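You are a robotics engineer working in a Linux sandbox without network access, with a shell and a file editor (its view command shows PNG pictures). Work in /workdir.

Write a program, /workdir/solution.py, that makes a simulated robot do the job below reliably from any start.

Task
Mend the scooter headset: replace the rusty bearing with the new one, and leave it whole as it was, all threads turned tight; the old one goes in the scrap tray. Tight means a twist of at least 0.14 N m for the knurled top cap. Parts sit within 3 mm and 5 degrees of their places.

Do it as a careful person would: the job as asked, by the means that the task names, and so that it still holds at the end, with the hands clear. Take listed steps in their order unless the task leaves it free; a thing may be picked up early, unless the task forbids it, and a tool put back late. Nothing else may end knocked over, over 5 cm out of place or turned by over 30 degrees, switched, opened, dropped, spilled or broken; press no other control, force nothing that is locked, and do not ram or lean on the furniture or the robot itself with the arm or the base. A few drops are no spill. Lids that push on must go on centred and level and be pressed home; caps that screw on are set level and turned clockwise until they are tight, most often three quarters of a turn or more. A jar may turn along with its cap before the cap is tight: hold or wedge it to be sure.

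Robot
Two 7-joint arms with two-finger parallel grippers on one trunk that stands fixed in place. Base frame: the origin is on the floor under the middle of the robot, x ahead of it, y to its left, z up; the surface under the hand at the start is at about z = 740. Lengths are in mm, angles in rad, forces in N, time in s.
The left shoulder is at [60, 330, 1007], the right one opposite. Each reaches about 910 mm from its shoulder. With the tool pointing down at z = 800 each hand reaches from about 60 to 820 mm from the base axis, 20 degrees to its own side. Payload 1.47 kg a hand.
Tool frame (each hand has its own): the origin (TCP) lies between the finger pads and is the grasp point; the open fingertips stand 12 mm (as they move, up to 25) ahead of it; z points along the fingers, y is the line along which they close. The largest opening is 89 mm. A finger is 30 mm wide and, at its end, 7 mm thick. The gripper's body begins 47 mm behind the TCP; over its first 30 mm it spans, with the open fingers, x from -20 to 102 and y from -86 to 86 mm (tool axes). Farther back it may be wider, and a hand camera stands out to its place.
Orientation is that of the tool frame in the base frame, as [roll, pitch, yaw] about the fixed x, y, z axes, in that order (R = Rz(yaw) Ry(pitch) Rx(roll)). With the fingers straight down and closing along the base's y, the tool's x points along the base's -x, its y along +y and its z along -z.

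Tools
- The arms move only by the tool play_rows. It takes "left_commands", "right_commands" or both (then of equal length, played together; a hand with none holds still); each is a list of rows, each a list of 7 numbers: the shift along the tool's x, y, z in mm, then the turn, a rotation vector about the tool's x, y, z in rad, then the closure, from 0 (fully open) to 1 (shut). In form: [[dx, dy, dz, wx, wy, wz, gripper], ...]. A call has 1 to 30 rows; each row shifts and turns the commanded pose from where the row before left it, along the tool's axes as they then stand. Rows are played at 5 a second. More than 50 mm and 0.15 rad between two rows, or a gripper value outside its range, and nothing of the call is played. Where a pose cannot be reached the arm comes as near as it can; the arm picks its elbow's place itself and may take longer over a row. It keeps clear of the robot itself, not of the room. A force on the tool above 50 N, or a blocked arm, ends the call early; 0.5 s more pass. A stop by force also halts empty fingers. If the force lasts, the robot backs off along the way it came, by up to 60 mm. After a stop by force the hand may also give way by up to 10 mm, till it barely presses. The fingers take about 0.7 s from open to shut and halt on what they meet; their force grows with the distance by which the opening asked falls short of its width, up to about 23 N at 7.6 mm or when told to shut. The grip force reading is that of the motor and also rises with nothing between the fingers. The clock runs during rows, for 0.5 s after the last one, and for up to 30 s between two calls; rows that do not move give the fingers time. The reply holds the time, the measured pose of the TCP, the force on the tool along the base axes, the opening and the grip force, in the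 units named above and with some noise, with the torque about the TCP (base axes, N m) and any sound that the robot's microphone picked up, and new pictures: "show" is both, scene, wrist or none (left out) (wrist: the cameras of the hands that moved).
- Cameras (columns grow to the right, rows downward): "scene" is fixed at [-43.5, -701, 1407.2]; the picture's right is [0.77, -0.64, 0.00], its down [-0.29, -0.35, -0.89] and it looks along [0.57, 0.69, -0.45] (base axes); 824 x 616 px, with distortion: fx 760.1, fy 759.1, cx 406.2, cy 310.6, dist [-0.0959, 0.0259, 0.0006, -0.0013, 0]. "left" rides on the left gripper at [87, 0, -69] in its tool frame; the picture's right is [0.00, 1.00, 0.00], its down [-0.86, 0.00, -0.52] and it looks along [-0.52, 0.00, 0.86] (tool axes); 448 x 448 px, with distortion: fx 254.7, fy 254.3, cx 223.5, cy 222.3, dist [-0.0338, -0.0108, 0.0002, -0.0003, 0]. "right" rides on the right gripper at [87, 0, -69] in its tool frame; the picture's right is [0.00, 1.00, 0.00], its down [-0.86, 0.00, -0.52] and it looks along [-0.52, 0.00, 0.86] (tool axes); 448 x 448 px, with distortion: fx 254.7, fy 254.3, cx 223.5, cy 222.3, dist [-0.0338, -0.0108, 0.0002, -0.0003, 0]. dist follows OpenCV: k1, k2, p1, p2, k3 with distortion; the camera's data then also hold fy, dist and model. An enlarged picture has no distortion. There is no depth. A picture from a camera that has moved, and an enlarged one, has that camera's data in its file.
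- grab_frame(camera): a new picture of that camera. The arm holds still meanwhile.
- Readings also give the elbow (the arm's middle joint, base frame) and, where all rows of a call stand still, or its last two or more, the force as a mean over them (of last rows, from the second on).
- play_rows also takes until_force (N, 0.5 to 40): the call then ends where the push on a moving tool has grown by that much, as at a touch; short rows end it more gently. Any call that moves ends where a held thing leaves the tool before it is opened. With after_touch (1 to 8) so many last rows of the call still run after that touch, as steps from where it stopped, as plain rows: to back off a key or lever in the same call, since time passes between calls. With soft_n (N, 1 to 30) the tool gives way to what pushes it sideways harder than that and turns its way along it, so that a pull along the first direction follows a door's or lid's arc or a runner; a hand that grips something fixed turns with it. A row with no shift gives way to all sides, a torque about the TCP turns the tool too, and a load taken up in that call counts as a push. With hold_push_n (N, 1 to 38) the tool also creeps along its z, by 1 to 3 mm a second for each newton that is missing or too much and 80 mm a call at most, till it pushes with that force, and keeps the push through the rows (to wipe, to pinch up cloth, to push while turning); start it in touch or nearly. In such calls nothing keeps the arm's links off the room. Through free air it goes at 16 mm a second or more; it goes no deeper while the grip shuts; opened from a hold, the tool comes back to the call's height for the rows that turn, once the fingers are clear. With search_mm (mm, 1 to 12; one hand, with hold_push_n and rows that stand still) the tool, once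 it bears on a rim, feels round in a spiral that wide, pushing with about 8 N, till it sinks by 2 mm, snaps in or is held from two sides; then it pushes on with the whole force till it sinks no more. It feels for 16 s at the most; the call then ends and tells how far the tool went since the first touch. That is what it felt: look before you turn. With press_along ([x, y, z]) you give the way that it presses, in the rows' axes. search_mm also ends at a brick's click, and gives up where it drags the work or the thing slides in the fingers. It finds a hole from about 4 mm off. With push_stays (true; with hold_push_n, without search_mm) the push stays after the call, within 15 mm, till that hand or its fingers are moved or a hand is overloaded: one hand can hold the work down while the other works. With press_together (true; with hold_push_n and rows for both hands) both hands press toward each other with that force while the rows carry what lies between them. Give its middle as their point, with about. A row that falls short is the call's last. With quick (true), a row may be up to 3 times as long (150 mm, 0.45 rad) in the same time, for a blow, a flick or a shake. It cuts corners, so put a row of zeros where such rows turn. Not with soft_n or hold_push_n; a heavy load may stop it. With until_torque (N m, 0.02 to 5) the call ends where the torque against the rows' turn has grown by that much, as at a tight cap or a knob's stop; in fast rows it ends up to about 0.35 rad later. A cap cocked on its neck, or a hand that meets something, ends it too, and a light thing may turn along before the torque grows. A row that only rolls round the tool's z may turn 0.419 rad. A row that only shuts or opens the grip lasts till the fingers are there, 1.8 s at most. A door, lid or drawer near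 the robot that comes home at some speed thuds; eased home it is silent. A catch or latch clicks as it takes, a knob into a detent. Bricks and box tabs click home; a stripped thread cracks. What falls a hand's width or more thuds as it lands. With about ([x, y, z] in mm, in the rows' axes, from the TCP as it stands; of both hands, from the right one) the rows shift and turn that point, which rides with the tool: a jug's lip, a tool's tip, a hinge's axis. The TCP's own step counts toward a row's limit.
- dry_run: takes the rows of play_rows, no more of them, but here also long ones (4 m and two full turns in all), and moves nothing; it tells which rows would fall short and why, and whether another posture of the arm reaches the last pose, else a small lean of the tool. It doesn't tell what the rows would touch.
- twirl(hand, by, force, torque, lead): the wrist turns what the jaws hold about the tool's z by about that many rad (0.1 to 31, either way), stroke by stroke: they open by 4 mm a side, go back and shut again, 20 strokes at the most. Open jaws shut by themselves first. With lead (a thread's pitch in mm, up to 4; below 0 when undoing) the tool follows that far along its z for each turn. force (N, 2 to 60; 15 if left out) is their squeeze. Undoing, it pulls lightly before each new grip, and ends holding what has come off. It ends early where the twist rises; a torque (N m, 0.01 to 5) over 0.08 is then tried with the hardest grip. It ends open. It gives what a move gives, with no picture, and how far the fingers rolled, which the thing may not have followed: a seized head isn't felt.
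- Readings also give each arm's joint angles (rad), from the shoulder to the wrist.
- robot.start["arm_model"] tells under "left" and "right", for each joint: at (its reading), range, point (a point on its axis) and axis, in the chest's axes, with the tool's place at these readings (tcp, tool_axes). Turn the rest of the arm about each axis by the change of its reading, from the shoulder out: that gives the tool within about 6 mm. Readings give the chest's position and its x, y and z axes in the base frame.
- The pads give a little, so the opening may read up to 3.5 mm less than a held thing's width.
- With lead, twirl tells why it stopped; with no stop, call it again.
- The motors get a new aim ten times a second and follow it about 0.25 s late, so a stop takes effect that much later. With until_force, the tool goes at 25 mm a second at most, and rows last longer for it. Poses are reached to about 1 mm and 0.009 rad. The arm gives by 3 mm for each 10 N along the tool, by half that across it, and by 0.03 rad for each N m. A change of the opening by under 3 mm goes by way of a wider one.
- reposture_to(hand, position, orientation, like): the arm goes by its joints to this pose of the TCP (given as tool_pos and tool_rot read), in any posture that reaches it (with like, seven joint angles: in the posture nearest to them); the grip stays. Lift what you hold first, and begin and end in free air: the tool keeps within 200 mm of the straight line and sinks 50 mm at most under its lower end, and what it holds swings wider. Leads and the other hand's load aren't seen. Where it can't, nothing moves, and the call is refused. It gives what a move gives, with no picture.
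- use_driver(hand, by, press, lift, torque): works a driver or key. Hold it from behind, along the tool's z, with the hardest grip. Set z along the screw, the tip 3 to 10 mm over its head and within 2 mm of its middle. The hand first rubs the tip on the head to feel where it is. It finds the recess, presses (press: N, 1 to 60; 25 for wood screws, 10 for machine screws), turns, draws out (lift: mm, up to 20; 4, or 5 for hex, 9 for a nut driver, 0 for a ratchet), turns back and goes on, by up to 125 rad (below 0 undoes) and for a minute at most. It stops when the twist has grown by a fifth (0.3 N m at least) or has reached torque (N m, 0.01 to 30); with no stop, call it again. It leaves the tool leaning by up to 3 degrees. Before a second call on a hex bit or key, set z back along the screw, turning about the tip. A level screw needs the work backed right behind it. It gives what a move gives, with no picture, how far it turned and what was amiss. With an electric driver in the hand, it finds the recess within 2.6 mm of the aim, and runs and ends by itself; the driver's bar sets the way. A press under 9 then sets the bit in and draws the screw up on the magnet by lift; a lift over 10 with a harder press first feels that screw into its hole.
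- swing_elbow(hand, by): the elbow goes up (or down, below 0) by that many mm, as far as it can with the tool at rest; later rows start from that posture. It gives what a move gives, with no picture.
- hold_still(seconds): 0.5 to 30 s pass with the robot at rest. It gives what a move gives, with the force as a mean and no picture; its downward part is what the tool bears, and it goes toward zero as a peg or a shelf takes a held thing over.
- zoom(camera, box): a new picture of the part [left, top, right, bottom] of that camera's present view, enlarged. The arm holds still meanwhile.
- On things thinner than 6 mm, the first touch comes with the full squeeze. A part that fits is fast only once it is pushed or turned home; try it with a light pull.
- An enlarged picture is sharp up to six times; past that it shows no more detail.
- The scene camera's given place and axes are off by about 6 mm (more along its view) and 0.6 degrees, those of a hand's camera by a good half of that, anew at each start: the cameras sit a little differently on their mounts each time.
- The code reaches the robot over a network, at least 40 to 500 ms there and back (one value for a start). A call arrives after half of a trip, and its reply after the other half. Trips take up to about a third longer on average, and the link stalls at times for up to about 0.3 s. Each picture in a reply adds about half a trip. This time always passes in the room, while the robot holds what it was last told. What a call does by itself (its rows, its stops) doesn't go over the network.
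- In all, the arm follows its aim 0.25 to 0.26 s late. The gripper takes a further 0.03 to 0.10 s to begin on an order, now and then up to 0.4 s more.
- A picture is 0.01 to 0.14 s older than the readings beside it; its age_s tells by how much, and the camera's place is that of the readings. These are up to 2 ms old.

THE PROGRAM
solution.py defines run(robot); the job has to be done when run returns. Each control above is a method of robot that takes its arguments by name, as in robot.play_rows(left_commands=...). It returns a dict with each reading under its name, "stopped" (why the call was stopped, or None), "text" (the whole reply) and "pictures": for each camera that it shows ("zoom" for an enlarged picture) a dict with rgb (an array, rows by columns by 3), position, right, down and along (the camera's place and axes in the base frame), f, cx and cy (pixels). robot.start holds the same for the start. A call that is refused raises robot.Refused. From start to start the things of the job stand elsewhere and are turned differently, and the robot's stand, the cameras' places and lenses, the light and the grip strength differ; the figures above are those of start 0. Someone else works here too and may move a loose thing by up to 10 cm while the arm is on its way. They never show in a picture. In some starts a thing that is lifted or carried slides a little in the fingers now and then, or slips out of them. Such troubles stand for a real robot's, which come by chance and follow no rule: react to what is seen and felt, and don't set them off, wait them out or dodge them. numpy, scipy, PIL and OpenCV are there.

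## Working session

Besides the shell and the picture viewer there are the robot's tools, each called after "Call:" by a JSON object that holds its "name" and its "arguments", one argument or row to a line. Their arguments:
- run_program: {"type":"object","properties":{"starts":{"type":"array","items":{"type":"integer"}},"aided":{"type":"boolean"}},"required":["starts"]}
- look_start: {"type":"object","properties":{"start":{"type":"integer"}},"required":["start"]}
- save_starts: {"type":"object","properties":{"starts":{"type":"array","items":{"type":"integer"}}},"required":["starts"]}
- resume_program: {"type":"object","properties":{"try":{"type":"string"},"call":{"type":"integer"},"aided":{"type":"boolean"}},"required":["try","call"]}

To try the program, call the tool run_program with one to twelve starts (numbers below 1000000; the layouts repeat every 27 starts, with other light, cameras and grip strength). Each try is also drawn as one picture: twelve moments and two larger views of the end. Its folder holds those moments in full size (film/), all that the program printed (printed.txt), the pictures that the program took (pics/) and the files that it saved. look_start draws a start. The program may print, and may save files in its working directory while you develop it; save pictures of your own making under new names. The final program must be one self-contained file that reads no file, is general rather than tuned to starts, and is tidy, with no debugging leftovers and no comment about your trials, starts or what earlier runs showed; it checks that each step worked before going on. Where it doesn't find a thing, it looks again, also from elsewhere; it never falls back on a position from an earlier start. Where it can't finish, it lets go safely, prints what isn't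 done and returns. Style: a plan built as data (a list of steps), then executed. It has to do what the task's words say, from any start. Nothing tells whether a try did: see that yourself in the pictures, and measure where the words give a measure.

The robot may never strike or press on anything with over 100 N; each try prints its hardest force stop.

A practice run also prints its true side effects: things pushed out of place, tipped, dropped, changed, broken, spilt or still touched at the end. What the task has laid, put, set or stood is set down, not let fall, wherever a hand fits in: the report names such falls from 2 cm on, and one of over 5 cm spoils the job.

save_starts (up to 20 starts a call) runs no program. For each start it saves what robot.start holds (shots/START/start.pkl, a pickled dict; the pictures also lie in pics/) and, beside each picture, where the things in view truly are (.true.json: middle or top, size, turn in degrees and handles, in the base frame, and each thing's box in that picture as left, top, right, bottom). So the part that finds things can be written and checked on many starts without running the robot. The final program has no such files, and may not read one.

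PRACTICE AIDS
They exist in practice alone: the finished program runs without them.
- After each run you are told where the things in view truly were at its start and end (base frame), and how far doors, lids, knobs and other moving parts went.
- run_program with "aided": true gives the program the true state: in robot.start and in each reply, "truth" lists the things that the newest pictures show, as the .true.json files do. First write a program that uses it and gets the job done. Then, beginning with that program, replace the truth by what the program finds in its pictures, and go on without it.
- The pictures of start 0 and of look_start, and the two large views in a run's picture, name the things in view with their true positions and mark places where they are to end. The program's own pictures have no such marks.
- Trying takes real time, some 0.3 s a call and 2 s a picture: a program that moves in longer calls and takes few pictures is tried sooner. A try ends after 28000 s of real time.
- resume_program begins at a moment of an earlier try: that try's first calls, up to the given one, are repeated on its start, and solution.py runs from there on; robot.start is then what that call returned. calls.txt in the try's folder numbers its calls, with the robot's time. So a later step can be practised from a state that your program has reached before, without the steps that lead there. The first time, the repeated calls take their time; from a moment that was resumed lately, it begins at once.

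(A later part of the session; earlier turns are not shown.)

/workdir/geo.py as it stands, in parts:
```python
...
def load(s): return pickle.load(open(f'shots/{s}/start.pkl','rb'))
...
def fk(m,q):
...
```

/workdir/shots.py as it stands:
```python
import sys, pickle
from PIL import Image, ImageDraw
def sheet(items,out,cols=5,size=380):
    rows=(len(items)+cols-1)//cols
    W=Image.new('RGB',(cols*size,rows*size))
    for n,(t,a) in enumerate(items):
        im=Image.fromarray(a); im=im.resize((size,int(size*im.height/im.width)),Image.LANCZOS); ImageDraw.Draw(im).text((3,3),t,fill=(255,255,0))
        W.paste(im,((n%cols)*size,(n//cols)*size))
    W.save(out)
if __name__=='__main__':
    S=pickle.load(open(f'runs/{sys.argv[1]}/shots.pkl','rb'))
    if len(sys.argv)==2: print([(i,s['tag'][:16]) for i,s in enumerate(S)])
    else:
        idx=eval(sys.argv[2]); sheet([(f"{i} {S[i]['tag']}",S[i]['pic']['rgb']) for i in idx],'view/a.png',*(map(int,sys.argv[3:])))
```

```bash
cd /workdir
cat > ik.py <<'E'
import numpy as np, math
from scipy.spatial.transform import Rotation as Rot
from geo import load, fk
M=load(0)['arm_model']['right']
def tool_axes(h, lean): return Rot.from_euler('ZY', [h, -lean], degrees=True).as_matrix() @ np.diag([1.0, -1.0, -1.0])
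def pose(g,h,lean):
    R=tool_axes(h,lean); return np.array(g,float)-R@[-15 if lean>30 else 0,0,23],R
def solve(q,p,R,n=8,bias=None,k=0.0):
    q=np.array(q,float)
    for i in range(n):
        t,A,P,X=fk(M,q)
        e=np.r_[(p-t)/1000,Rot.from_matrix(R@A.T).as_rotvec()*0.3]
        J=np.vstack([np.cross(X,t-P).T/1000,X.T*0.3])
        Ji=J.T@np.linalg.inv(J@J.T+1e-5*np.eye(6))
        dq=Ji@e
        if bias is not None: dq+=k*(np.eye(7)-np.linalg.pinv(J)@J)@(np.array(bias)-q)
        q+=dq*min(1,0.3/ (np.abs(dq).max()+1e-9))
        if np.linalg.norm(e)<2e-4 and bias is None: break
    return q,np.linalg.norm(e)
def path(q,poses,**kw):
    p0,R0=fk(M,q)[:2]; Q=[]
    for p,R in poses:
        rv=Rot.from_matrix(R0.T@R).as_rotvec(); n=max(1,math.ceil(max(np.linalg.norm(p-p0)/20,np.linalg.norm(rv)/0.07)))
        for i in range(1,n+1):
            q,e=solve(q,p0+(p-p0)*i/n,R0@Rot.from_rotvec(rv*i/n).as_matrix(),**kw); Q.append(np.r_[q,e])
        p0,R0=p,R
    return q,np.array(Q)
if __name__=='__main__':
    np.set_printoptions(precision=2,suppress=True,linewidth=150)
    rad=lambda p: math.degrees(math.atan2(p[1]+330,p[0]-60))
    for s,X,Y,v0 in ((3,621,-34,130),(1,521,-34,130),(9,471,16,190)):
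        q=load(s)['right_joint angles']; r=rad((X,Y))
        q,_=path(q,[pose((X-110,Y-60,1187),90,45),pose((X,Y,1107),90,45),pose((X,Y,1107),0,45),pose((X,Y,1097),0,12),pose((X,Y,1097),90,12)]); print(s,q)
        for k in range(11):
            q,_=path(q,[pose((X,Y,1062),r-70,12),pose((X,Y,1062),r,12),pose((X,Y,1062),r+70,12)]+[pose((X,Y,1062),r,12)]*(k<10))
        print('  after strokes',q)
        for i in range(6):
            L=12 if i==0 else 45
            if i: q,_=path(q,[pose((X,Y,1090),90,45)]); print('   top',q)
            g=(X-150,Y-v0-58*i); h=min(90,rad(g)+55) if s!=3 else 90
            q,_=path(q,[pose((*g,1090),h,L),pose((*g,815),h,L)]); print('  put',i,q)
            q,_=path(q,[pose((*g,815),h,45),pose((*g,1097),h,45)])
E
python3 ik.py
```

```text
3 [ 0.53  0.63 -0.28  0.77  0.36  1.69 -1.2 ]
  after strokes [ 0.55  0.59 -0.28  0.92  0.36  1.6  -1.37]
  put 0 [ 0.66  0.08 -0.35  2.38  0.38  0.66 -1.56]
   top [ 0.47  0.36 -0.32  1.37  0.91  1.36 -1.56]
  put 1 [ 0.37  0.18 -0.48  2.35  1.05  1.07 -2.42]
   top [ 0.49  0.36 -0.34  1.37  0.92  1.36 -1.57]
  put 2 [ 0.29  0.22 -0.56  2.3   0.97  1.17 -2.48]
   top [ 0.5   0.36 -0.36  1.37  0.92  1.37 -1.57]
  put 3 [ 0.21  0.29 -0.62  2.22  0.92  1.28 -2.55]
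   top [ 0.51  0.36 -0.37  1.37  0.92  1.37 -1.57]
  put 4 [ 0.11  0.38 -0.66  2.11  0.88  1.39 -2.62]
   top [ 0.51  0.36 -0.38  1.37  0.93  1.37 -1.57]
  put 5 [-0.    0.49 -0.69  1.97  0.86  1.51 -2.69]
1 [ 0.26  0.17  0.26  1.44  0.14  1.44 -1.07]
  after strokes [ 0.24  0.19  0.27  1.5   0.15  1.4  -1.31]
  put 0 [ 0.2  -0.23  0.23  2.73  0.44  0.57 -1.39]
   top [ 0.3  -0.01 -0.01  1.83  0.82  1.19 -1.55]
  put 1 [ 0.28 -0.29 -0.34  2.86  1.16  0.74 -2.32]
   top [ 0.33 -0.01 -0.04  1.83  0.82  1.19 -1.55]
  put 2 [ 0.27 -0.38 -0.54  2.91  1.06  0.68 -2.26]
   top [ 0.36 -0.01 -0.07  1.83  0.82  1.19 -1.55]
  put 3 [ 0.26 -0.46 -0.74  2.94  0.94  0.59 -2.18]
   top [ 0.38 -0.01 -0.09  1.83  0.82  1.19 -1.55]
  put 4 [ 0.24 -0.5  -0.9   2.93  0.84  0.52 -2.11]
   top [ 0.39 -0.01 -0.1   1.83  0.82  1.19 -1.55]
  put 5 [ 0.25 -0.5  -1.04  2.89  0.81  0.47 -2.08]
9 [-0.54  0.67  1.7   1.5  -0.57  1.52 -0.48]
  after strokes [-0.51  0.54  1.49  1.54 -0.36  1.43 -0.96]
  put 0 [-1.72  0.83  1.98  2.84 -0.84  0.78 -0.49]
   top [-1.04  0.82  1.9   2.   -0.29  0.84 -0.71]
  put 1 [-2.31  1.35  1.49  3.02 -0.99  0.77 -0.95]
   top [-1.05  0.81  1.9   2.   -0.27  0.84 -0.72]
  put 2 [-2.64  1.5   1.45  3.04 -1.08  0.94 -0.93]
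   top [-1.05  0.8   1.9   2.   -0.26  0.84 -0.73]
  put 3 [-2.89  1.62  1.41  3.04 -1.15  1.04 -0.89]
   top [-1.05  0.8   1.9   2.   -0.25  0.84 -0.74]
  put 4 [-3.03  1.67  1.4   3.01 -1.21  1.07 -0.83]
   top [-1.06  0.79  1.9   2.   -0.24  0.84 -0.74]
  put 5 [-3.08  1.67  1.4   2.94 -1.25  1.01 -0.75]
```

```bash
cd /workdir; cat > t2.py <<'E'
from ik import *
np.set_printoptions(precision=2,suppress=True,linewidth=170)
CAN=[0.5,0.1,0,1.7,0.8,1.25,-1.55]
for X,Y in ((471,16),(521,-34),(521,66),(571,66),(621,-34)):
    q0,e=solve(CAN,*pose((X,Y,1090),90,45),n=50); print('layout',X,Y,q0)
    for h in (90,):
      for dx in (-200,-140):
        for dy in (-450,-350,-250,-150,-50,50,150,230,300):
            g=(X+dx,Y+dy)
            q,Q=path(q0,[pose((*g,1090),h,45),pose((*g,754),h,45)])
            print(h,dx,dy,q,'maxJ4 %.2f minJ2 %.2f minJ6 %.2f J7 %.2f step %.2f err %.4f'%(Q[:,3].max(),Q[:,1].min(),Q[:,5].min(),np.abs(Q[:,6]).max(),np.abs(np.diff(Q[:,:7],axis=0)).max(),Q[:,7].max()))
E
python3 t2.py
```

```text
layout 471 16 [ 0.48 -0.11 -0.03  1.95  0.81  1.06 -1.45]
90 -200 -450 [ 1.06 -0.34 -1.99  2.62  0.21  1.02 -2.59] maxJ4 2.62 minJ2 -0.69 minJ6 1.02 J7 2.69 step 0.27 err 0.0001
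90 -200 -350 [ 0.65 -0.18 -1.31  2.86  0.57  0.92 -2.67] maxJ4 2.88 minJ2 -0.87 minJ6 0.92 J7 2.67 step 0.20 err 0.0001
90 -200 -250 [ 0.67 -0.29 -0.92  3.02  0.9   0.71 -2.59] maxJ4 3.06 minJ2 -1.01 minJ6 0.71 J7 2.59 step 0.17 err 0.0001
90 -200 -150 [ 0.77 -0.17 -0.43  2.97  1.56  0.66 -2.68] maxJ4 3.07 minJ2 -1.00 minJ6 0.62 J7 2.68 step 0.16 err 0.0000
90 -200 -50 [ 0.73  0.    0.02  2.79  1.96  0.6  -2.68] maxJ4 2.90 minJ2 -0.83 minJ6 0.54 J7 2.68 step 0.14 err 0.0000
90 -200 50 [ 0.79  0.2   0.2   2.53  2.16  0.45 -2.67] maxJ4 2.64 minJ2 -0.58 minJ6 0.40 J7 2.67 step 0.13 err 0.0000
90 -200 150 [ 0.87  0.41  0.27  2.21  2.21  0.29 -2.64] maxJ4 2.36 minJ2 -0.29 minJ6 0.23 J7 2.64 step 0.14 err 0.0000
90 -200 230 [ 0.84  0.62  0.43  1.9   2.18  0.1  -2.62] maxJ4 2.14 minJ2 -0.17 minJ6 -0.03 J7 2.62 step 0.25 err 0.0001
90 -200 300 [ 0.65  0.89  0.74  1.91  0.56 -0.27 -1.2 ] maxJ4 1.99 minJ2 -0.13 minJ6 -0.27 J7 1.42 step 0.06 err 0.0000
90 -140 -450 [ 0.14  0.39 -0.91  2.42  0.83  1.32 -2.98] maxJ4 2.44 minJ2 -0.52 minJ6 1.09 J7 2.98 step 0.09 err 0.0000
90 -140 -350 [ 0.36  0.14 -0.86  2.66  0.9   1.09 -2.81] maxJ4 2.69 minJ2 -0.63 minJ6 1.07 J7 2.81 step 0.12 err 0.0000
90 -140 -250 [ 0.49 -0.   -0.64  2.8   1.12  0.89 -2.7 ] maxJ4 2.84 minJ2 -0.75 minJ6 0.87 J7 2.70 step 0.11 err 0.0000
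90 -140 -150 [ 0.59  0.01 -0.33  2.79  1.48  0.76 -2.65] maxJ4 2.85 minJ2 -0.74 minJ6 0.73 J7 2.65 step 0.11 err 0.0000
90 -140 -50 [ 0.66  0.12 -0.05  2.65  1.77  0.64 -2.61] maxJ4 2.73 minJ2 -0.62 minJ6 0.61 J7 2.61 step 0.10 err 0.0000
90 -140 50 [ 0.72  0.27  0.13  2.42  1.93  0.49 -2.55] maxJ4 2.51 minJ2 -0.42 minJ6 0.47 J7 2.55 step 0.10 err 0.0000
90 -140 150 [ 0.74  0.47  0.29  2.13  1.95  0.31 -2.47] maxJ4 2.25 minJ2 -0.18 minJ6 0.29 J7 2.47 step 0.11 err 0.0000
90 -140 230 [ 0.57  0.74  0.66  1.84  1.8   0.01 -2.43] maxJ4 2.03 minJ2 -0.12 minJ6 0.01 J7 2.43 step 0.17 err 0.0000
90 -140 300 [ 0.62  0.91  0.71  1.78  0.75 -0.13 -1.44] maxJ4 1.96 minJ2 -0.11 minJ6 -0.13 J7 1.44 step 0.06 err 0.0000
layout 521 -34 [ 0.39 -0.01 -0.1   1.83  0.82  1.19 -1.55]
90 -200 -450 [-0.07  0.45 -0.82  2.31  0.75  1.37 -3.02] maxJ4 2.32 minJ2 -0.40 minJ6 1.21 J7 3.02 step 0.07 err 0.0000
90 -200 -350 [ 0.17  0.21 -0.83  2.58  0.81  1.17 -2.88] maxJ4 2.61 minJ2 -0.54 minJ6 1.17 J7 2.88 step 0.10 err 0.0000
90 -200 -250 [ 0.34  0.01 -0.69  2.78  0.96  0.96 -2.74] maxJ4 2.81 minJ2 -0.72 minJ6 0.95 J7 2.74 step 0.11 err 0.0000
90 -200 -150 [ 0.48 -0.04 -0.42  2.84  1.3   0.81 -2.67] maxJ4 2.90 minJ2 -0.79 minJ6 0.79 J7 2.67 step 0.11 err 0.0000
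90 -200 -50 [ 0.58  0.03 -0.12  2.76  1.66  0.69 -2.64] maxJ4 2.84 minJ2 -0.73 minJ6 0.67 J7 2.64 step 0.11 err 0.0000
90 -200 50 [ 0.67  0.17  0.1   2.57  1.9   0.56 -2.6 ] maxJ4 2.65 minJ2 -0.56 minJ6 0.53 J7 2.60 step 0.10 err 0.0000
90 -200 150 [ 0.74  0.36  0.23  2.3   2.    0.4  -2.55] maxJ4 2.41 minJ2 -0.32 minJ6 0.38 J7 2.55 step 0.11 err 0.0000
90 -200 230 [ 0.74  0.53  0.37  2.04  1.97  0.23 -2.48] maxJ4 2.19 minJ2 -0.15 minJ6 0.21 J7 2.48 step 0.12 err 0.0000
90 -200 300 [ 0.35  1.01  1.06  1.84  1.29 -0.33 -2.16] maxJ4 2.00 minJ2 -0.08 minJ6 -0.33 J7 2.16 step 0.16 err 0.0001
90 -140 -450 [-0.13  0.51 -0.68  2.16  0.81  1.4  -2.92] maxJ4 2.17 minJ2 -0.27 minJ6 1.21 J7 2.92 step 0.06 err 0.0000
90 -140 -350 [ 0.06  0.32 -0.63  2.42  0.88  1.21 -2.82] maxJ4 2.43 minJ2 -0.35 minJ6 1.21 J7 2.82 step 0.07 err 0.0000
90 -140 -250 [ 0.22  0.17 -0.51  2.59  1.03  1.03 -2.71] maxJ4 2.61 minJ2 -0.49 minJ6 1.03 J7 2.71 step 0.08 err 0.0000
90 -140 -150 [ 0.37  0.12 -0.33  2.65  1.28  0.87 -2.64] maxJ4 2.69 minJ2 -0.56 minJ6 0.87 J7 2.64 step 0.08 err 0.0000
90 -140 -50 [ 0.5   0.16 -0.12  2.59  1.54  0.74 -2.57] maxJ4 2.64 minJ2 -0.52 minJ6 0.73 J7 2.57 step 0.08 err 0.0000
90 -140 50 [ 0.59  0.27  0.06  2.43  1.71  0.59 -2.5 ] maxJ4 2.49 minJ2 -0.38 minJ6 0.59 J7 2.50 step 0.08 err 0.0000
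90 -140 150 [ 0.65  0.43  0.22  2.19  1.77  0.42 -2.41] maxJ4 2.27 minJ2 -0.17 minJ6 0.42 J7 2.41 step 0.09 err 0.0000
90 -140 230 [ 0.62  0.61  0.4   1.96  1.67  0.24 -2.28] maxJ4 2.07 minJ2 -0.06 minJ6 0.24 J7 2.28 step 0.09 err 0.0000
90 -140 300 [ 0.55  0.82  0.64  1.78  1.23  0.03 -1.93] maxJ4 1.87 minJ2 -0.03 minJ6 0.03 J7 1.93 step 0.08 err 0.0000
layout 521 66 [ 0.51  0.12 -0.02  1.7   0.8   1.05 -1.4 ]
90 -200 -450 [ 0.25  0.23 -0.91  2.58  0.83  1.19 -2.9 ] maxJ4 2.61 minJ2 -0.58 minJ6 1.06 J7 2.90 step 0.11 err 0.0000
90 -200 -350 [ 0.43  0.01 -0.78  2.78  0.96  0.96 -2.74] maxJ4 2.82 minJ2 -0.74 minJ6 0.94 J7 2.74 step 0.12 err 0.0000
90 -200 -250 [ 0.57 -0.04 -0.51  2.84  1.3   0.8  -2.67] maxJ4 2.90 minJ2 -0.80 minJ6 0.78 J7 2.67 step 0.12 err 0.0000
90 -200 -150 [ 0.66  0.03 -0.19  2.76  1.66  0.69 -2.64] maxJ4 2.84 minJ2 -0.73 minJ6 0.66 J7 2.64 step 0.11 err 0.0000
90 -200 -50 [ 0.73  0.17  0.03  2.57  1.9   0.57 -2.6 ] maxJ4 2.65 minJ2 -0.56 minJ6 0.53 J7 2.60 step 0.11 err 0.0000
90 -200 50 [ 0.8   0.35  0.17  2.3   2.    0.41 -2.53] maxJ4 2.41 minJ2 -0.32 minJ6 0.39 J7 2.53 step 0.10 err 0.0000
90 -200 150 [ 0.77  0.58  0.37  1.98  1.94  0.2  -2.44] maxJ4 2.13 minJ2 -0.05 minJ6 0.18 J7 2.44 step 0.12 err 0.0000
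90 -200 230 [ 0.54  0.91  0.82  1.81  1.04 -0.18 -1.76] maxJ4 1.90 minJ2 0.07 minJ6 -0.18 J7 1.76 step 0.08 err 0.0000
90 -200 300 [ 0.82  0.96  0.53  1.6   0.62 -0.05 -1.21] maxJ4 1.73 minJ2 0.11 minJ6 -0.05 J7 1.37 step 0.05 err 0.0000
90 -140 -450 [ 0.1   0.33 -0.68  2.41  0.89  1.22 -2.83] maxJ4 2.43 minJ2 -0.39 minJ6 1.07 J7 2.83 step 0.07 err 0.0000
90 -140 -350 [ 0.27  0.18 -0.56  2.59  1.04  1.04 -2.72] maxJ4 2.61 minJ2 -0.50 minJ6 1.04 J7 2.72 step 0.08 err 0.0000
90 -140 -250 [ 0.42  0.12 -0.37  2.65  1.28  0.88 -2.64] maxJ4 2.69 minJ2 -0.56 minJ6 0.87 J7 2.64 step 0.08 err 0.0000
90 -140 -150 [ 0.54  0.16 -0.16  2.59  1.54  0.74 -2.57] maxJ4 2.64 minJ2 -0.52 minJ6 0.73 J7 2.57 step 0.08 err 0.0000
90 -140 -50 [ 0.63  0.27  0.02  2.43  1.72  0.6  -2.5 ] maxJ4 2.49 minJ2 -0.38 minJ6 0.60 J7 2.50 step 0.08 err 0.0000
90 -140 50 [ 0.69  0.43  0.17  2.19  1.78  0.44 -2.4 ] maxJ4 2.27 minJ2 -0.17 minJ6 0.44 J7 2.40 step 0.08 err 0.0000
90 -140 150 [ 0.65  0.65  0.41  1.9   1.62  0.21 -2.22] maxJ4 2.01 minJ2 0.06 minJ6 0.21 J7 2.22 step 0.09 err 0.0000
90 -140 230 [ 0.63  0.86  0.58  1.69  1.06  0.04 -1.73] maxJ4 1.77 minJ2 0.11 minJ6 0.04 J7 1.73 step 0.06 err 0.0000
90 -140 300 [ 0.82  1.    0.44  1.44  0.71  0.11 -1.31] maxJ4 1.70 minJ2 0.12 minJ6 0.11 J7 1.37 step 0.07 err 0.0000
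layout 571 66 [ 0.47  0.28 -0.04  1.49  0.8   1.12 -1.4 ]
90 -200 -450 [ 0.06  0.3  -0.65  2.45  0.87  1.2  -2.83] maxJ4 2.46 minJ2 -0.38 minJ6 1.13 J7 2.83 step 0.07 err 0.0000
90 -200 -350 [ 0.24  0.15 -0.54  2.62  1.03  1.02 -2.72] maxJ4 2.65 minJ2 -0.53 minJ6 1.02 J7 2.72 step 0.08 err 0.0000
90 -200 -250 [ 0.41  0.1  -0.36  2.68  1.28  0.87 -2.65] maxJ4 2.72 minJ2 -0.60 minJ6 0.86 J7 2.65 step 0.09 err 0.0000
90 -200 -150 [ 0.54  0.14 -0.16  2.62  1.56  0.73 -2.59] maxJ4 2.68 minJ2 -0.55 minJ6 0.72 J7 2.59 step 0.09 err 0.0000
90 -200 -50 [ 0.65  0.26  0.01  2.45  1.75  0.6  -2.52] maxJ4 2.52 minJ2 -0.41 minJ6 0.59 J7 2.52 step 0.09 err 0.0000
90 -200 50 [ 0.72  0.42  0.16  2.21  1.81  0.44 -2.42] maxJ4 2.30 minJ2 -0.20 minJ6 0.44 J7 2.42 step 0.09 err 0.0000
90 -200 150 [ 0.7   0.63  0.37  1.91  1.68  0.23 -2.25] maxJ4 2.03 minJ2 0.06 minJ6 0.23 J7 2.25 step 0.09 err 0.0000
90 -200 230 [ 0.65  0.85  0.58  1.7   1.15  0.03 -1.8 ] maxJ4 1.79 minJ2 0.20 minJ6 0.03 J7 1.80 step 0.07 err 0.0000
90 -200 300 [ 0.84  0.98  0.43  1.46  0.76  0.09 -1.35] maxJ4 1.54 minJ2 0.26 minJ6 0.09 J7 1.38 step 0.05 err 0.0000
90 -140 -450 [-0.01  0.4  -0.52  2.27  0.91  1.23 -2.75] maxJ4 2.28 minJ2 -0.20 minJ6 1.14 J7 2.75 step 0.06 err 0.0000
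90 -140 -350 [ 0.15  0.29 -0.42  2.42  1.05  1.07 -2.66] maxJ4 2.44 minJ2 -0.31 minJ6 1.07 J7 2.66 step 0.06 err 0.0000
90 -140 -250 [ 0.3   0.24 -0.28  2.48  1.25  0.91 -2.59] maxJ4 2.51 minJ2 -0.38 minJ6 0.91 J7 2.59 step 0.07 err 0.0000
90 -140 -150 [ 0.44  0.27 -0.12  2.43  1.44  0.77 -2.51] maxJ4 2.48 minJ2 -0.35 minJ6 0.77 J7 2.51 step 0.08 err 0.0000
90 -140 -50 [ 0.55  0.36  0.02  2.29  1.58  0.63 -2.42] maxJ4 2.35 minJ2 -0.23 minJ6 0.63 J7 2.42 step 0.08 err 0.0000
90 -140 50 [ 0.62  0.51  0.16  2.08  1.6   0.47 -2.29] maxJ4 2.15 minJ2 -0.05 minJ6 0.47 J7 2.29 step 0.07 err 0.0000
90 -140 150 [ 0.63  0.7   0.34  1.81  1.41  0.28 -2.06] maxJ4 1.89 minJ2 0.18 minJ6 0.28 J7 2.06 step 0.07 err 0.0000
90 -140 230 [ 0.7   0.88  0.4   1.57  1.04  0.2  -1.69] maxJ4 1.63 minJ2 0.27 minJ6 0.20 J7 1.69 step 0.05 err 0.0000
90 -140 300 [ 0.85  1.05  0.31  1.27  0.78  0.26 -1.35] maxJ4 1.49 minJ2 0.28 minJ6 0.26 J7 1.37 step 0.09 err 0.0000
layout 621 -34 [ 0.33  0.35 -0.14  1.38  0.84  1.32 -1.54]
90 -200 -450 [-0.23  0.54 -0.53  2.06  0.8   1.38 -2.83] maxJ4 2.06 minJ2 -0.04 minJ6 1.33 J7 2.83 step 0.06 err 0.0000
90 -200 -350 [-0.05  0.37 -0.48  2.3   0.89  1.21 -2.75] maxJ4 2.31 minJ2 -0.17 minJ6 1.21 J7 2.75 step 0.06 err 0.0000
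90 -200 -250 [ 0.12  0.26 -0.39  2.46  1.04  1.05 -2.67] maxJ4 2.48 minJ2 -0.34 minJ6 1.05 J7 2.67 step 0.07 err 0.0000
90 -200 -150 [ 0.29  0.22 -0.26  2.52  1.25  0.9  -2.59] maxJ4 2.55 minJ2 -0.41 minJ6 0.90 J7 2.59 step 0.08 err 0.0000
90 -200 -50 [ 0.44  0.25 -0.11  2.47  1.46  0.76 -2.52] maxJ4 2.51 minJ2 -0.38 minJ6 0.76 J7 2.52 step 0.09 err 0.0000
90 -200 50 [ 0.56  0.34  0.03  2.32  1.61  0.62 -2.44] maxJ4 2.38 minJ2 -0.26 minJ6 0.62 J7 2.44 step 0.08 err 0.0000
90 -200 150 [ 0.63  0.49  0.16  2.1   1.64  0.47 -2.32] maxJ4 2.17 minJ2 -0.07 minJ6 0.47 J7 2.32 step 0.07 err 0.0000
90 -200 230 [ 0.65  0.64  0.3   1.88  1.52  0.32 -2.15] maxJ4 1.97 minJ2 0.11 minJ6 0.32 J7 2.15 step 0.07 err 0.0000
90 -200 300 [ 0.67  0.8   0.41  1.68  1.24  0.2  -1.88] maxJ4 1.76 minJ2 0.21 minJ6 0.20 J7 1.88 step 0.06 err 0.0000
90 -140 -450 [-0.25  0.64 -0.46  1.86  0.84  1.42 -2.73] maxJ4 1.87 minJ2 0.09 minJ6 1.34 J7 2.73 step 0.06 err 0.0000
90 -140 -350 [-0.09  0.49 -0.4   2.1   0.92  1.25 -2.67] maxJ4 2.11 minJ2 0.01 minJ6 1.25 J7 2.67 step 0.05 err 0.0000
90 -140 -250 [ 0.07  0.39 -0.32  2.25  1.05  1.09 -2.6 ] maxJ4 2.27 minJ2 -0.13 minJ6 1.09 J7 2.60 step 0.06 err 0.0000
90 -140 -150 [ 0.23  0.35 -0.21  2.31  1.2   0.94 -2.52] maxJ4 2.34 minJ2 -0.20 minJ6 0.94 J7 2.52 step 0.07 err 0.0000
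90 -140 -50 [ 0.37  0.37 -0.09  2.27  1.36  0.8  -2.44] maxJ4 2.31 minJ2 -0.18 minJ6 0.80 J7 2.44 step 0.09 err 0.0000
90 -140 50 [ 0.48  0.46  0.02  2.15  1.45  0.66 -2.33] maxJ4 2.19 minJ2 -0.08 minJ6 0.66 J7 2.33 step 0.08 err 0.0000
90 -140 150 [ 0.56  0.59  0.15  1.94  1.44  0.51 -2.18] maxJ4 2.00 minJ2 0.09 minJ6 0.51 J7 2.18 step 0.06 err 0.0000
90 -140 230 [ 0.62  0.73  0.24  1.74  1.31  0.4  -1.99] maxJ4 1.80 minJ2 0.23 minJ6 0.40 J7 1.99 step 0.05 err 0.0000
90 -140 300 [ 0.69  0.88  0.28  1.52  1.1   0.34 -1.75] maxJ4 1.58 minJ2 0.29 minJ6 0.34 J7 1.75 step 0.05 err 0.0000
```

```bash
cd /workdir; grep -E "OFF|WIDTH|TILTED|MOVED|ENDED|FINISHED|fit" runs/013_*/printed.txt runs/011*/printed.txt| cut -c6-190; python3 shots.py 013_start15; python3 shots.py 013_start15 "[21,22,25,26,27,29,30,31,32,33,34,35,36,37,38,39,40,41,42,43]" 5 380
```

```text
013_start1/printed.txt:   WIDTH orange bar clamp 53.0
013_start1/printed.txt:   OFF lifted orange bar clamp 232.3 [-5.3  0.8  0.4] tilt 1 w 53.0
013_start1/printed.txt:   OFF carried orange bar clamp 237.7 [-5.2  2.1  1.2] tilt 1 w 53.0
013_start1/printed.txt:   OFF carried gold headset spacer 305.5 [-0.5 -0.2  1.9] tilt 1 w 36.2
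013_start1/printed.txt:fit new bearing True [-0.8 -1.2  2.3] [-0.3  2.4 -0.4]
013_start1/printed.txt:fit blue centring ring True [ 0.6 -0.2 61.6] [-0.9 -3.4 -0.1]
013_start1/printed.txt:  refit blue centring ring True [-0.4  0.  48.9] [-0.2 -4.8 -1.2]
013_start1/printed.txt:  refit blue centring ring True [ 0.9 -0.1 -0.5] [ 0.  -3.6  1.6]
013_start1/printed.txt:fit black dust cover True [ 0.4 -0.1 -0.7] [-0.1 -0.5  0.2]
013_start1/printed.txt:fit gold headset spacer True [-1.  -0.1 -0.2] [-0.6  0.7  0.6]
013_start1/printed.txt:fit purple headset spacer True [0.6 0.9 1.3] [-1.4 -0.4  1.4]
013_start1/printed.txt:   MOVED orange bar clamp [ 370.6 -221.8  752. ] [ 365.90531301 -219.53912201  752.        ]
013_start1/printed.txt:ENDED hard stop
013_start11/printed.txt:fit new bearing True [ 0.  0. -0.] [ 0.3 -0.3  0.6]
013_start11/printed.txt:fit blue centring ring False [ 0.4  0.9 -0.2] [-0.6 -0.4  3.5]
013_start11/printed.txt:fit black dust cover True [-0.3 -0.1 -1.1] [ 0.   0.  -0.4]
013_start11/printed.txt:fit gold headset spacer True [-0.7  1.4  0.2] [ 1.2 -0.4  1.7]
013_start11/printed.txt:fit purple headset spacer True [-2.3 -0.3  0.8] [1.9 1.5 1.2]
013_start11/printed.txt:fit orange bar clamp True [-0.6  0.   1.6] [ 1.2  0.1 -0.4]
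013_start11/printed.txt:fit knurled top cap True [-0.6 -0.3  4.2] [ 0.   0.8 -0.4]
013_start11/printed.txt:FINISHED
013_start15/printed.txt:fit new bearing True [ 1.1 -0.4  0.3] [-0.7  0.9  0.8]
013_start15/printed.txt:fit blue centring ring True [-0.1  0.1 -0.2] [ 0.7 -0.4  0.3]
013_start15/printed.txt:fit black dust cover True [ 0.3  0.  -0.5] [0.3 0.2 0.7]
013_start15/printed.txt:fit gold headset spacer True [ 0.1 -0.6 -0.1] [ 0.8 -0.2  1.7]
013_start15/printed.txt:fit purple headset spacer True [-1.1  0.5  1.7] [ 0.5 -0.8  0.4]
013_start15/printed.txt:fit orange bar clamp True [ 0.6 -0.3  6.9] [-0.3 -2.1 -2.8]
013_start15/printed.txt:fit knurled top cap True [-0.4 -0.6  4.2] [0.1 0.3 0.3]
013_start15/printed.txt:FINISHED
013_start18/printed.txt:   OFF arrived new bearing 424.6 [-0.8  0.  -2. ] tilt 1 w 41.2
013_start18/printed.txt:fit new bearing True [1.5 0.2 1.8] [ 0.3 -0.7  0.6]
013_start18/printed.txt:fit blue centring ring True [-0.1 -0.9 -0.3] [0.3 1.5 1.3]
013_start18/printed.txt:fit black dust cover True [-0.7 -0.1 15.7] [-0.4  1.2  0.5]
013_start18/printed.txt:  refit black dust cover False [-1.5  0.3 -1.1] [0.6 1.3 4.4]
013_start18/printed.txt:fit gold headset spacer True [ 0.3 -0.3 57.7] [0.1 0.5 0.7]
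013_start18/printed.txt:  refit gold headset spacer True [0.  0.4 1.6] [1.5 2.3 1.2]
013_start18/printed.txt:fit purple headset spacer True [ 0.1  0.1 -0.4] [1.  0.3 0.5]
013_start18/printed.txt:fit orange bar clamp True [-0.2  0.5 36.9] [ 1.2  0.  -0.7]
013_start18/printed.txt:  refit orange bar clamp True [-0.3 -0.1  1.2] [ 0.7 -1.4  0.6]
013_start18/printed.txt:fit knurled top cap True [-0.7  0.7  6.5] [0.1 3.  0.5]
013_start18/printed.txt:FINISHED
013_start20/printed.txt:   OFF carried black dust cover 339.0 [-0.9 -0.6  2.1] tilt 1 w 47.6
013_start20/printed.txt:fit new bearing True [0.9 0.5 0.8] [ 0.1 -0.4  0.5]
013_start20/printed.txt:fit blue centring ring True [ 0.8 -1.  -0.8] [-0.3 -0.4  0.3]
013_start20/printed.txt:fit black dust cover True [0.2 0.8 0.1] [-0.2 -0.3 -0.2]
013_start20/printed.txt:fit gold headset spacer True [0.5 0.9 0.8] [-0.3 -1.1  0.5]
013_start20/printed.txt:fit purple headset spacer True [ 0.2 -0.3  1. ] [0.5 0.3 1. ]
013_start20/printed.txt:fit orange bar clamp True [ 0.3 -0.   0.9] [ 0.6 -0.3 -0.5]
013_start20/printed.txt:fit knurled top cap True [-0.6  0.5  4.5] [ 0.9 -0.6  0.6]
013_start20/printed.txt:FINISHED
013_start25/printed.txt:   OFF carried purple headset spacer 278.8 [0.2 1.4 1.6] tilt 0 w 35.0
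013_start25/printed.txt:ENDED hard stop
013_start5/printed.txt:   WIDTH black dust cover 46.4
013_start5/printed.txt:ENDED lost
013_start9/printed.txt:ENDED lost
011_start3/printed.txt:   OFF carried purple headset spacer 255.2 [0.1 1.5 1.3] tilt 1 w 35.2
011_start3/printed.txt:   OFF carried black dust cover 318.1 [1.1 1.5 0.3] tilt 2 w 47.4
011_start3/printed.txt:   OFF lifted blue centring ring 345.2 [ 0.1  0.9 -1.7] tilt 0 w 36.4
011_start3/printed.txt:   OFF carried blue centring ring 351.1 [ 0.9  1.2 -0.8] tilt 0 w 36.4
011_start3/printed.txt:fit new bearing True [0.3 0.1 0.1] [ 0.4 -0.6  0.3]
011_start3/printed.txt:   OFF picked blue centring ring 435.4 [-1.6 -0.6  0. ] tilt 0 w 37.0
011_start3/printed.txt:   OFF arrived blue centring ring 440.5 [-0.1 -1.3 -1.1] tilt 0 w 37.0
011_start3/printed.txt:   OFF aligned blue centring ring 443.9 [ 0.5 -1.7  0.6] tilt 0 w 37.0
011_start3/printed.txt:fit blue centring ring False [-0.2  1.1  0.1] [-0.1  0.4  2.9]
011_start3/printed.txt:   OFF arrived black dust cover 472.5 [-1.8  2.1 -0.8] tilt 1 w 47.9
011_start3/printed.txt:fit black dust cover True [ 2.2 -2.4 63.4] [0.  0.9 0.2]
011_start3/printed.txt:fit gold headset spacer True [ 0.5 -0.9 65.4] [0.2 0.5 1.5]
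011_start3/printed.txt:fit purple headset spacer False [ 0.4  0.  -5.6] [-0.1  0.  -0.5]
011_start3/printed.txt:fit orange bar clamp True [ 0.6  0.5 36.5] [-0.3 -0.6 -1.2]
011_start3/printed.txt:fit knurled top cap True [ 0.3 -0.1  4.8] [-0.4  0.2 -0.4]
[(0, 'survey'), (1, 'calib'), (2, 'calib'), (3, 'calib'), (4, 'calib'), (5, 'lifted:knurled t'), (6, 'carried:knurled '), (7, 'carried-wide'), (8, 'put:knurled top '), (9, 'stack:orange bar'), (10, 'lifted:orange ba'), (11, 'carried:orange b'), (12, 'put:orange bar c'), (13, 'stack:purple hea'), (14, 'lifted:purple he'), (15, 'carried:purple h'), (16, 'put:purple heads'), (17, 'stack:gold heads'), (18, 'lifted:gold head'), (19, 'carried:gold hea'), (20, 'put:gold headset'), (21, 'stack:black dust'), (22, 'lifted:black dus'), (23, 'carried:black du'), (24, 'put:black dust c'), (25, 'stack:blue centr'), (26, 'lifted:blue cent'), (27, 'carried:blue cen'), (28, 'carried-wide'), (29, 'put:blue centrin'), (30, 'stack:rusty bear'), (31, 'lifted:rusty bea'), (32, 'carried:rusty be'), (33, 'carried-wide'), (34, 'put:rusty bearin'), (35, 'high-wide:new be'), (36, 'lying:new bearin'), (37, 'picked:new beari'), (38, 'arrived:new bear'), (39, 'aligned:new bear'), (40, 'fitted:new beari'), (41, 'high:blue centri'), (42, 'lying:blue centr'), (43, 'picked:blue cent'), (44, 'arrived:blue cen'), (45, 'aligned:blue cen'), (46, 'fitted:blue cent'), (47, 'high-wide:black '), (48, 'lying:black dust'), (49, 'picked:black dus'), (50, 'arrived:black du'), (51, 'aligned:black du'), (52, 'fitted:black dus'), (53, 'high:gold headse'), (54, 'lying:gold heads'), (55, 'picked:gold head'), (56, 'arrived:gold hea'), (57, 'aligned:gold hea'), (58, 'fitted:gold head'), (59, 'high:purple head'), (60, 'lying:purple hea'), (61, 'picked:purple he'), (62, 'arrived:purple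 h'), (63, 'aligned:purple h'), (64, 'fitted:purple he'), (65, 'high:orange bar '), (66, 'lying:orange bar'), (67, 'picked:orange ba'), (68, 'arrived:orange b'), (69, 'aligned:orange b'), (70, 'fitted:orange ba'), (71, 'high-wide:knurle'), (72, 'lying:knurled to'), (73, 'picked:knurled t'), (74, 'arrived:knurled '), (75, 'aligned:knurled ')]
```

View /workdir/view/a.png

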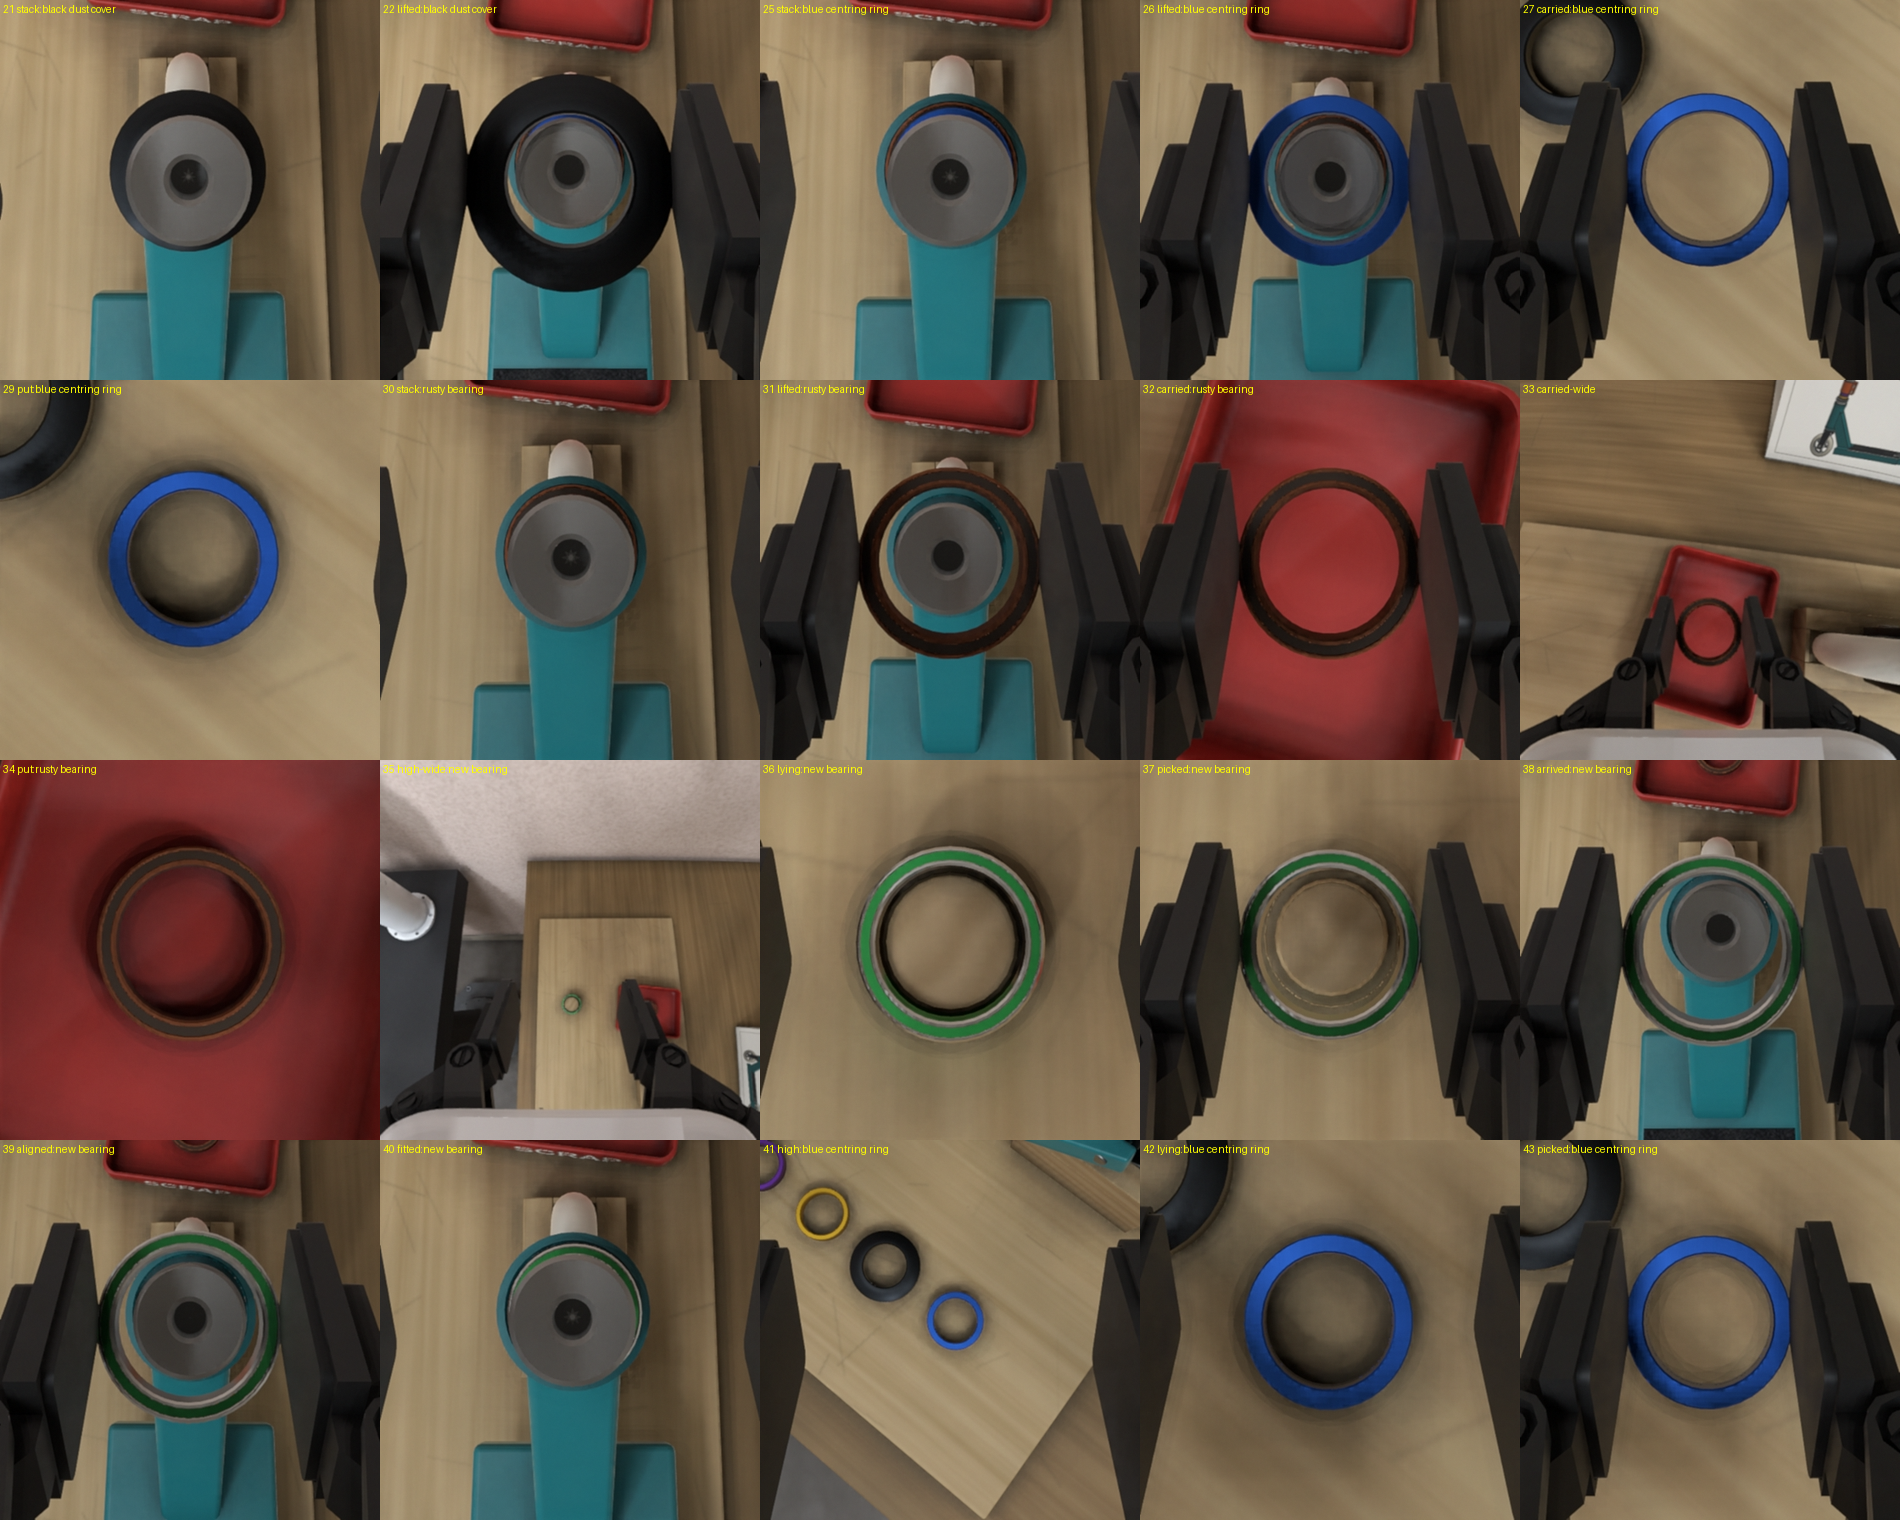

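```bash
cd /workdir; python3 shots.py 013_start1 "[1,3,9,13,12,16,20,24,29,34,36,8]" 4 480; python3 - <<'E'
import pickle
S=pickle.load(open('runs/013_start1/shots.pkl','rb'))
for i in (0,1): print({k:(v if k!='rgb' else v.shape) for k,v in S[i]['pic'].items()})
E
```

```text
{'position': array([ 410.7,  -88.6, 1324.1]), 'right': array([ 1.    ,  0.0018, -0.0016]), 'down': array([ 0.0014, -0.9707, -0.2403]), 'along': array([-0.002 ,  0.2403, -0.9707]), 'f': 254.7, 'cx': 223.5, 'cy': 222.3, 'fy': 254.3, 'dist': array([-0.0338, -0.0108,  0.0002, -0.0003,  0.    ]), 'model': 'radial', 'age_s': 0.032, 'rgb': (448, 448, 3)}
{'position': array([ 520.9,  -25.4, 1243.7]), 'right': array([ 1.    ,  0.0019, -0.0014]), 'down': array([ 0.0016, -0.9708, -0.2397]), 'along': array([-0.0018,  0.2397, -0.9708]), 'f': 726.6, 'cx': 231.1, 'cy': -2.2, 'age_s': 0.052, 'rgb': (448, 448, 3)}
```

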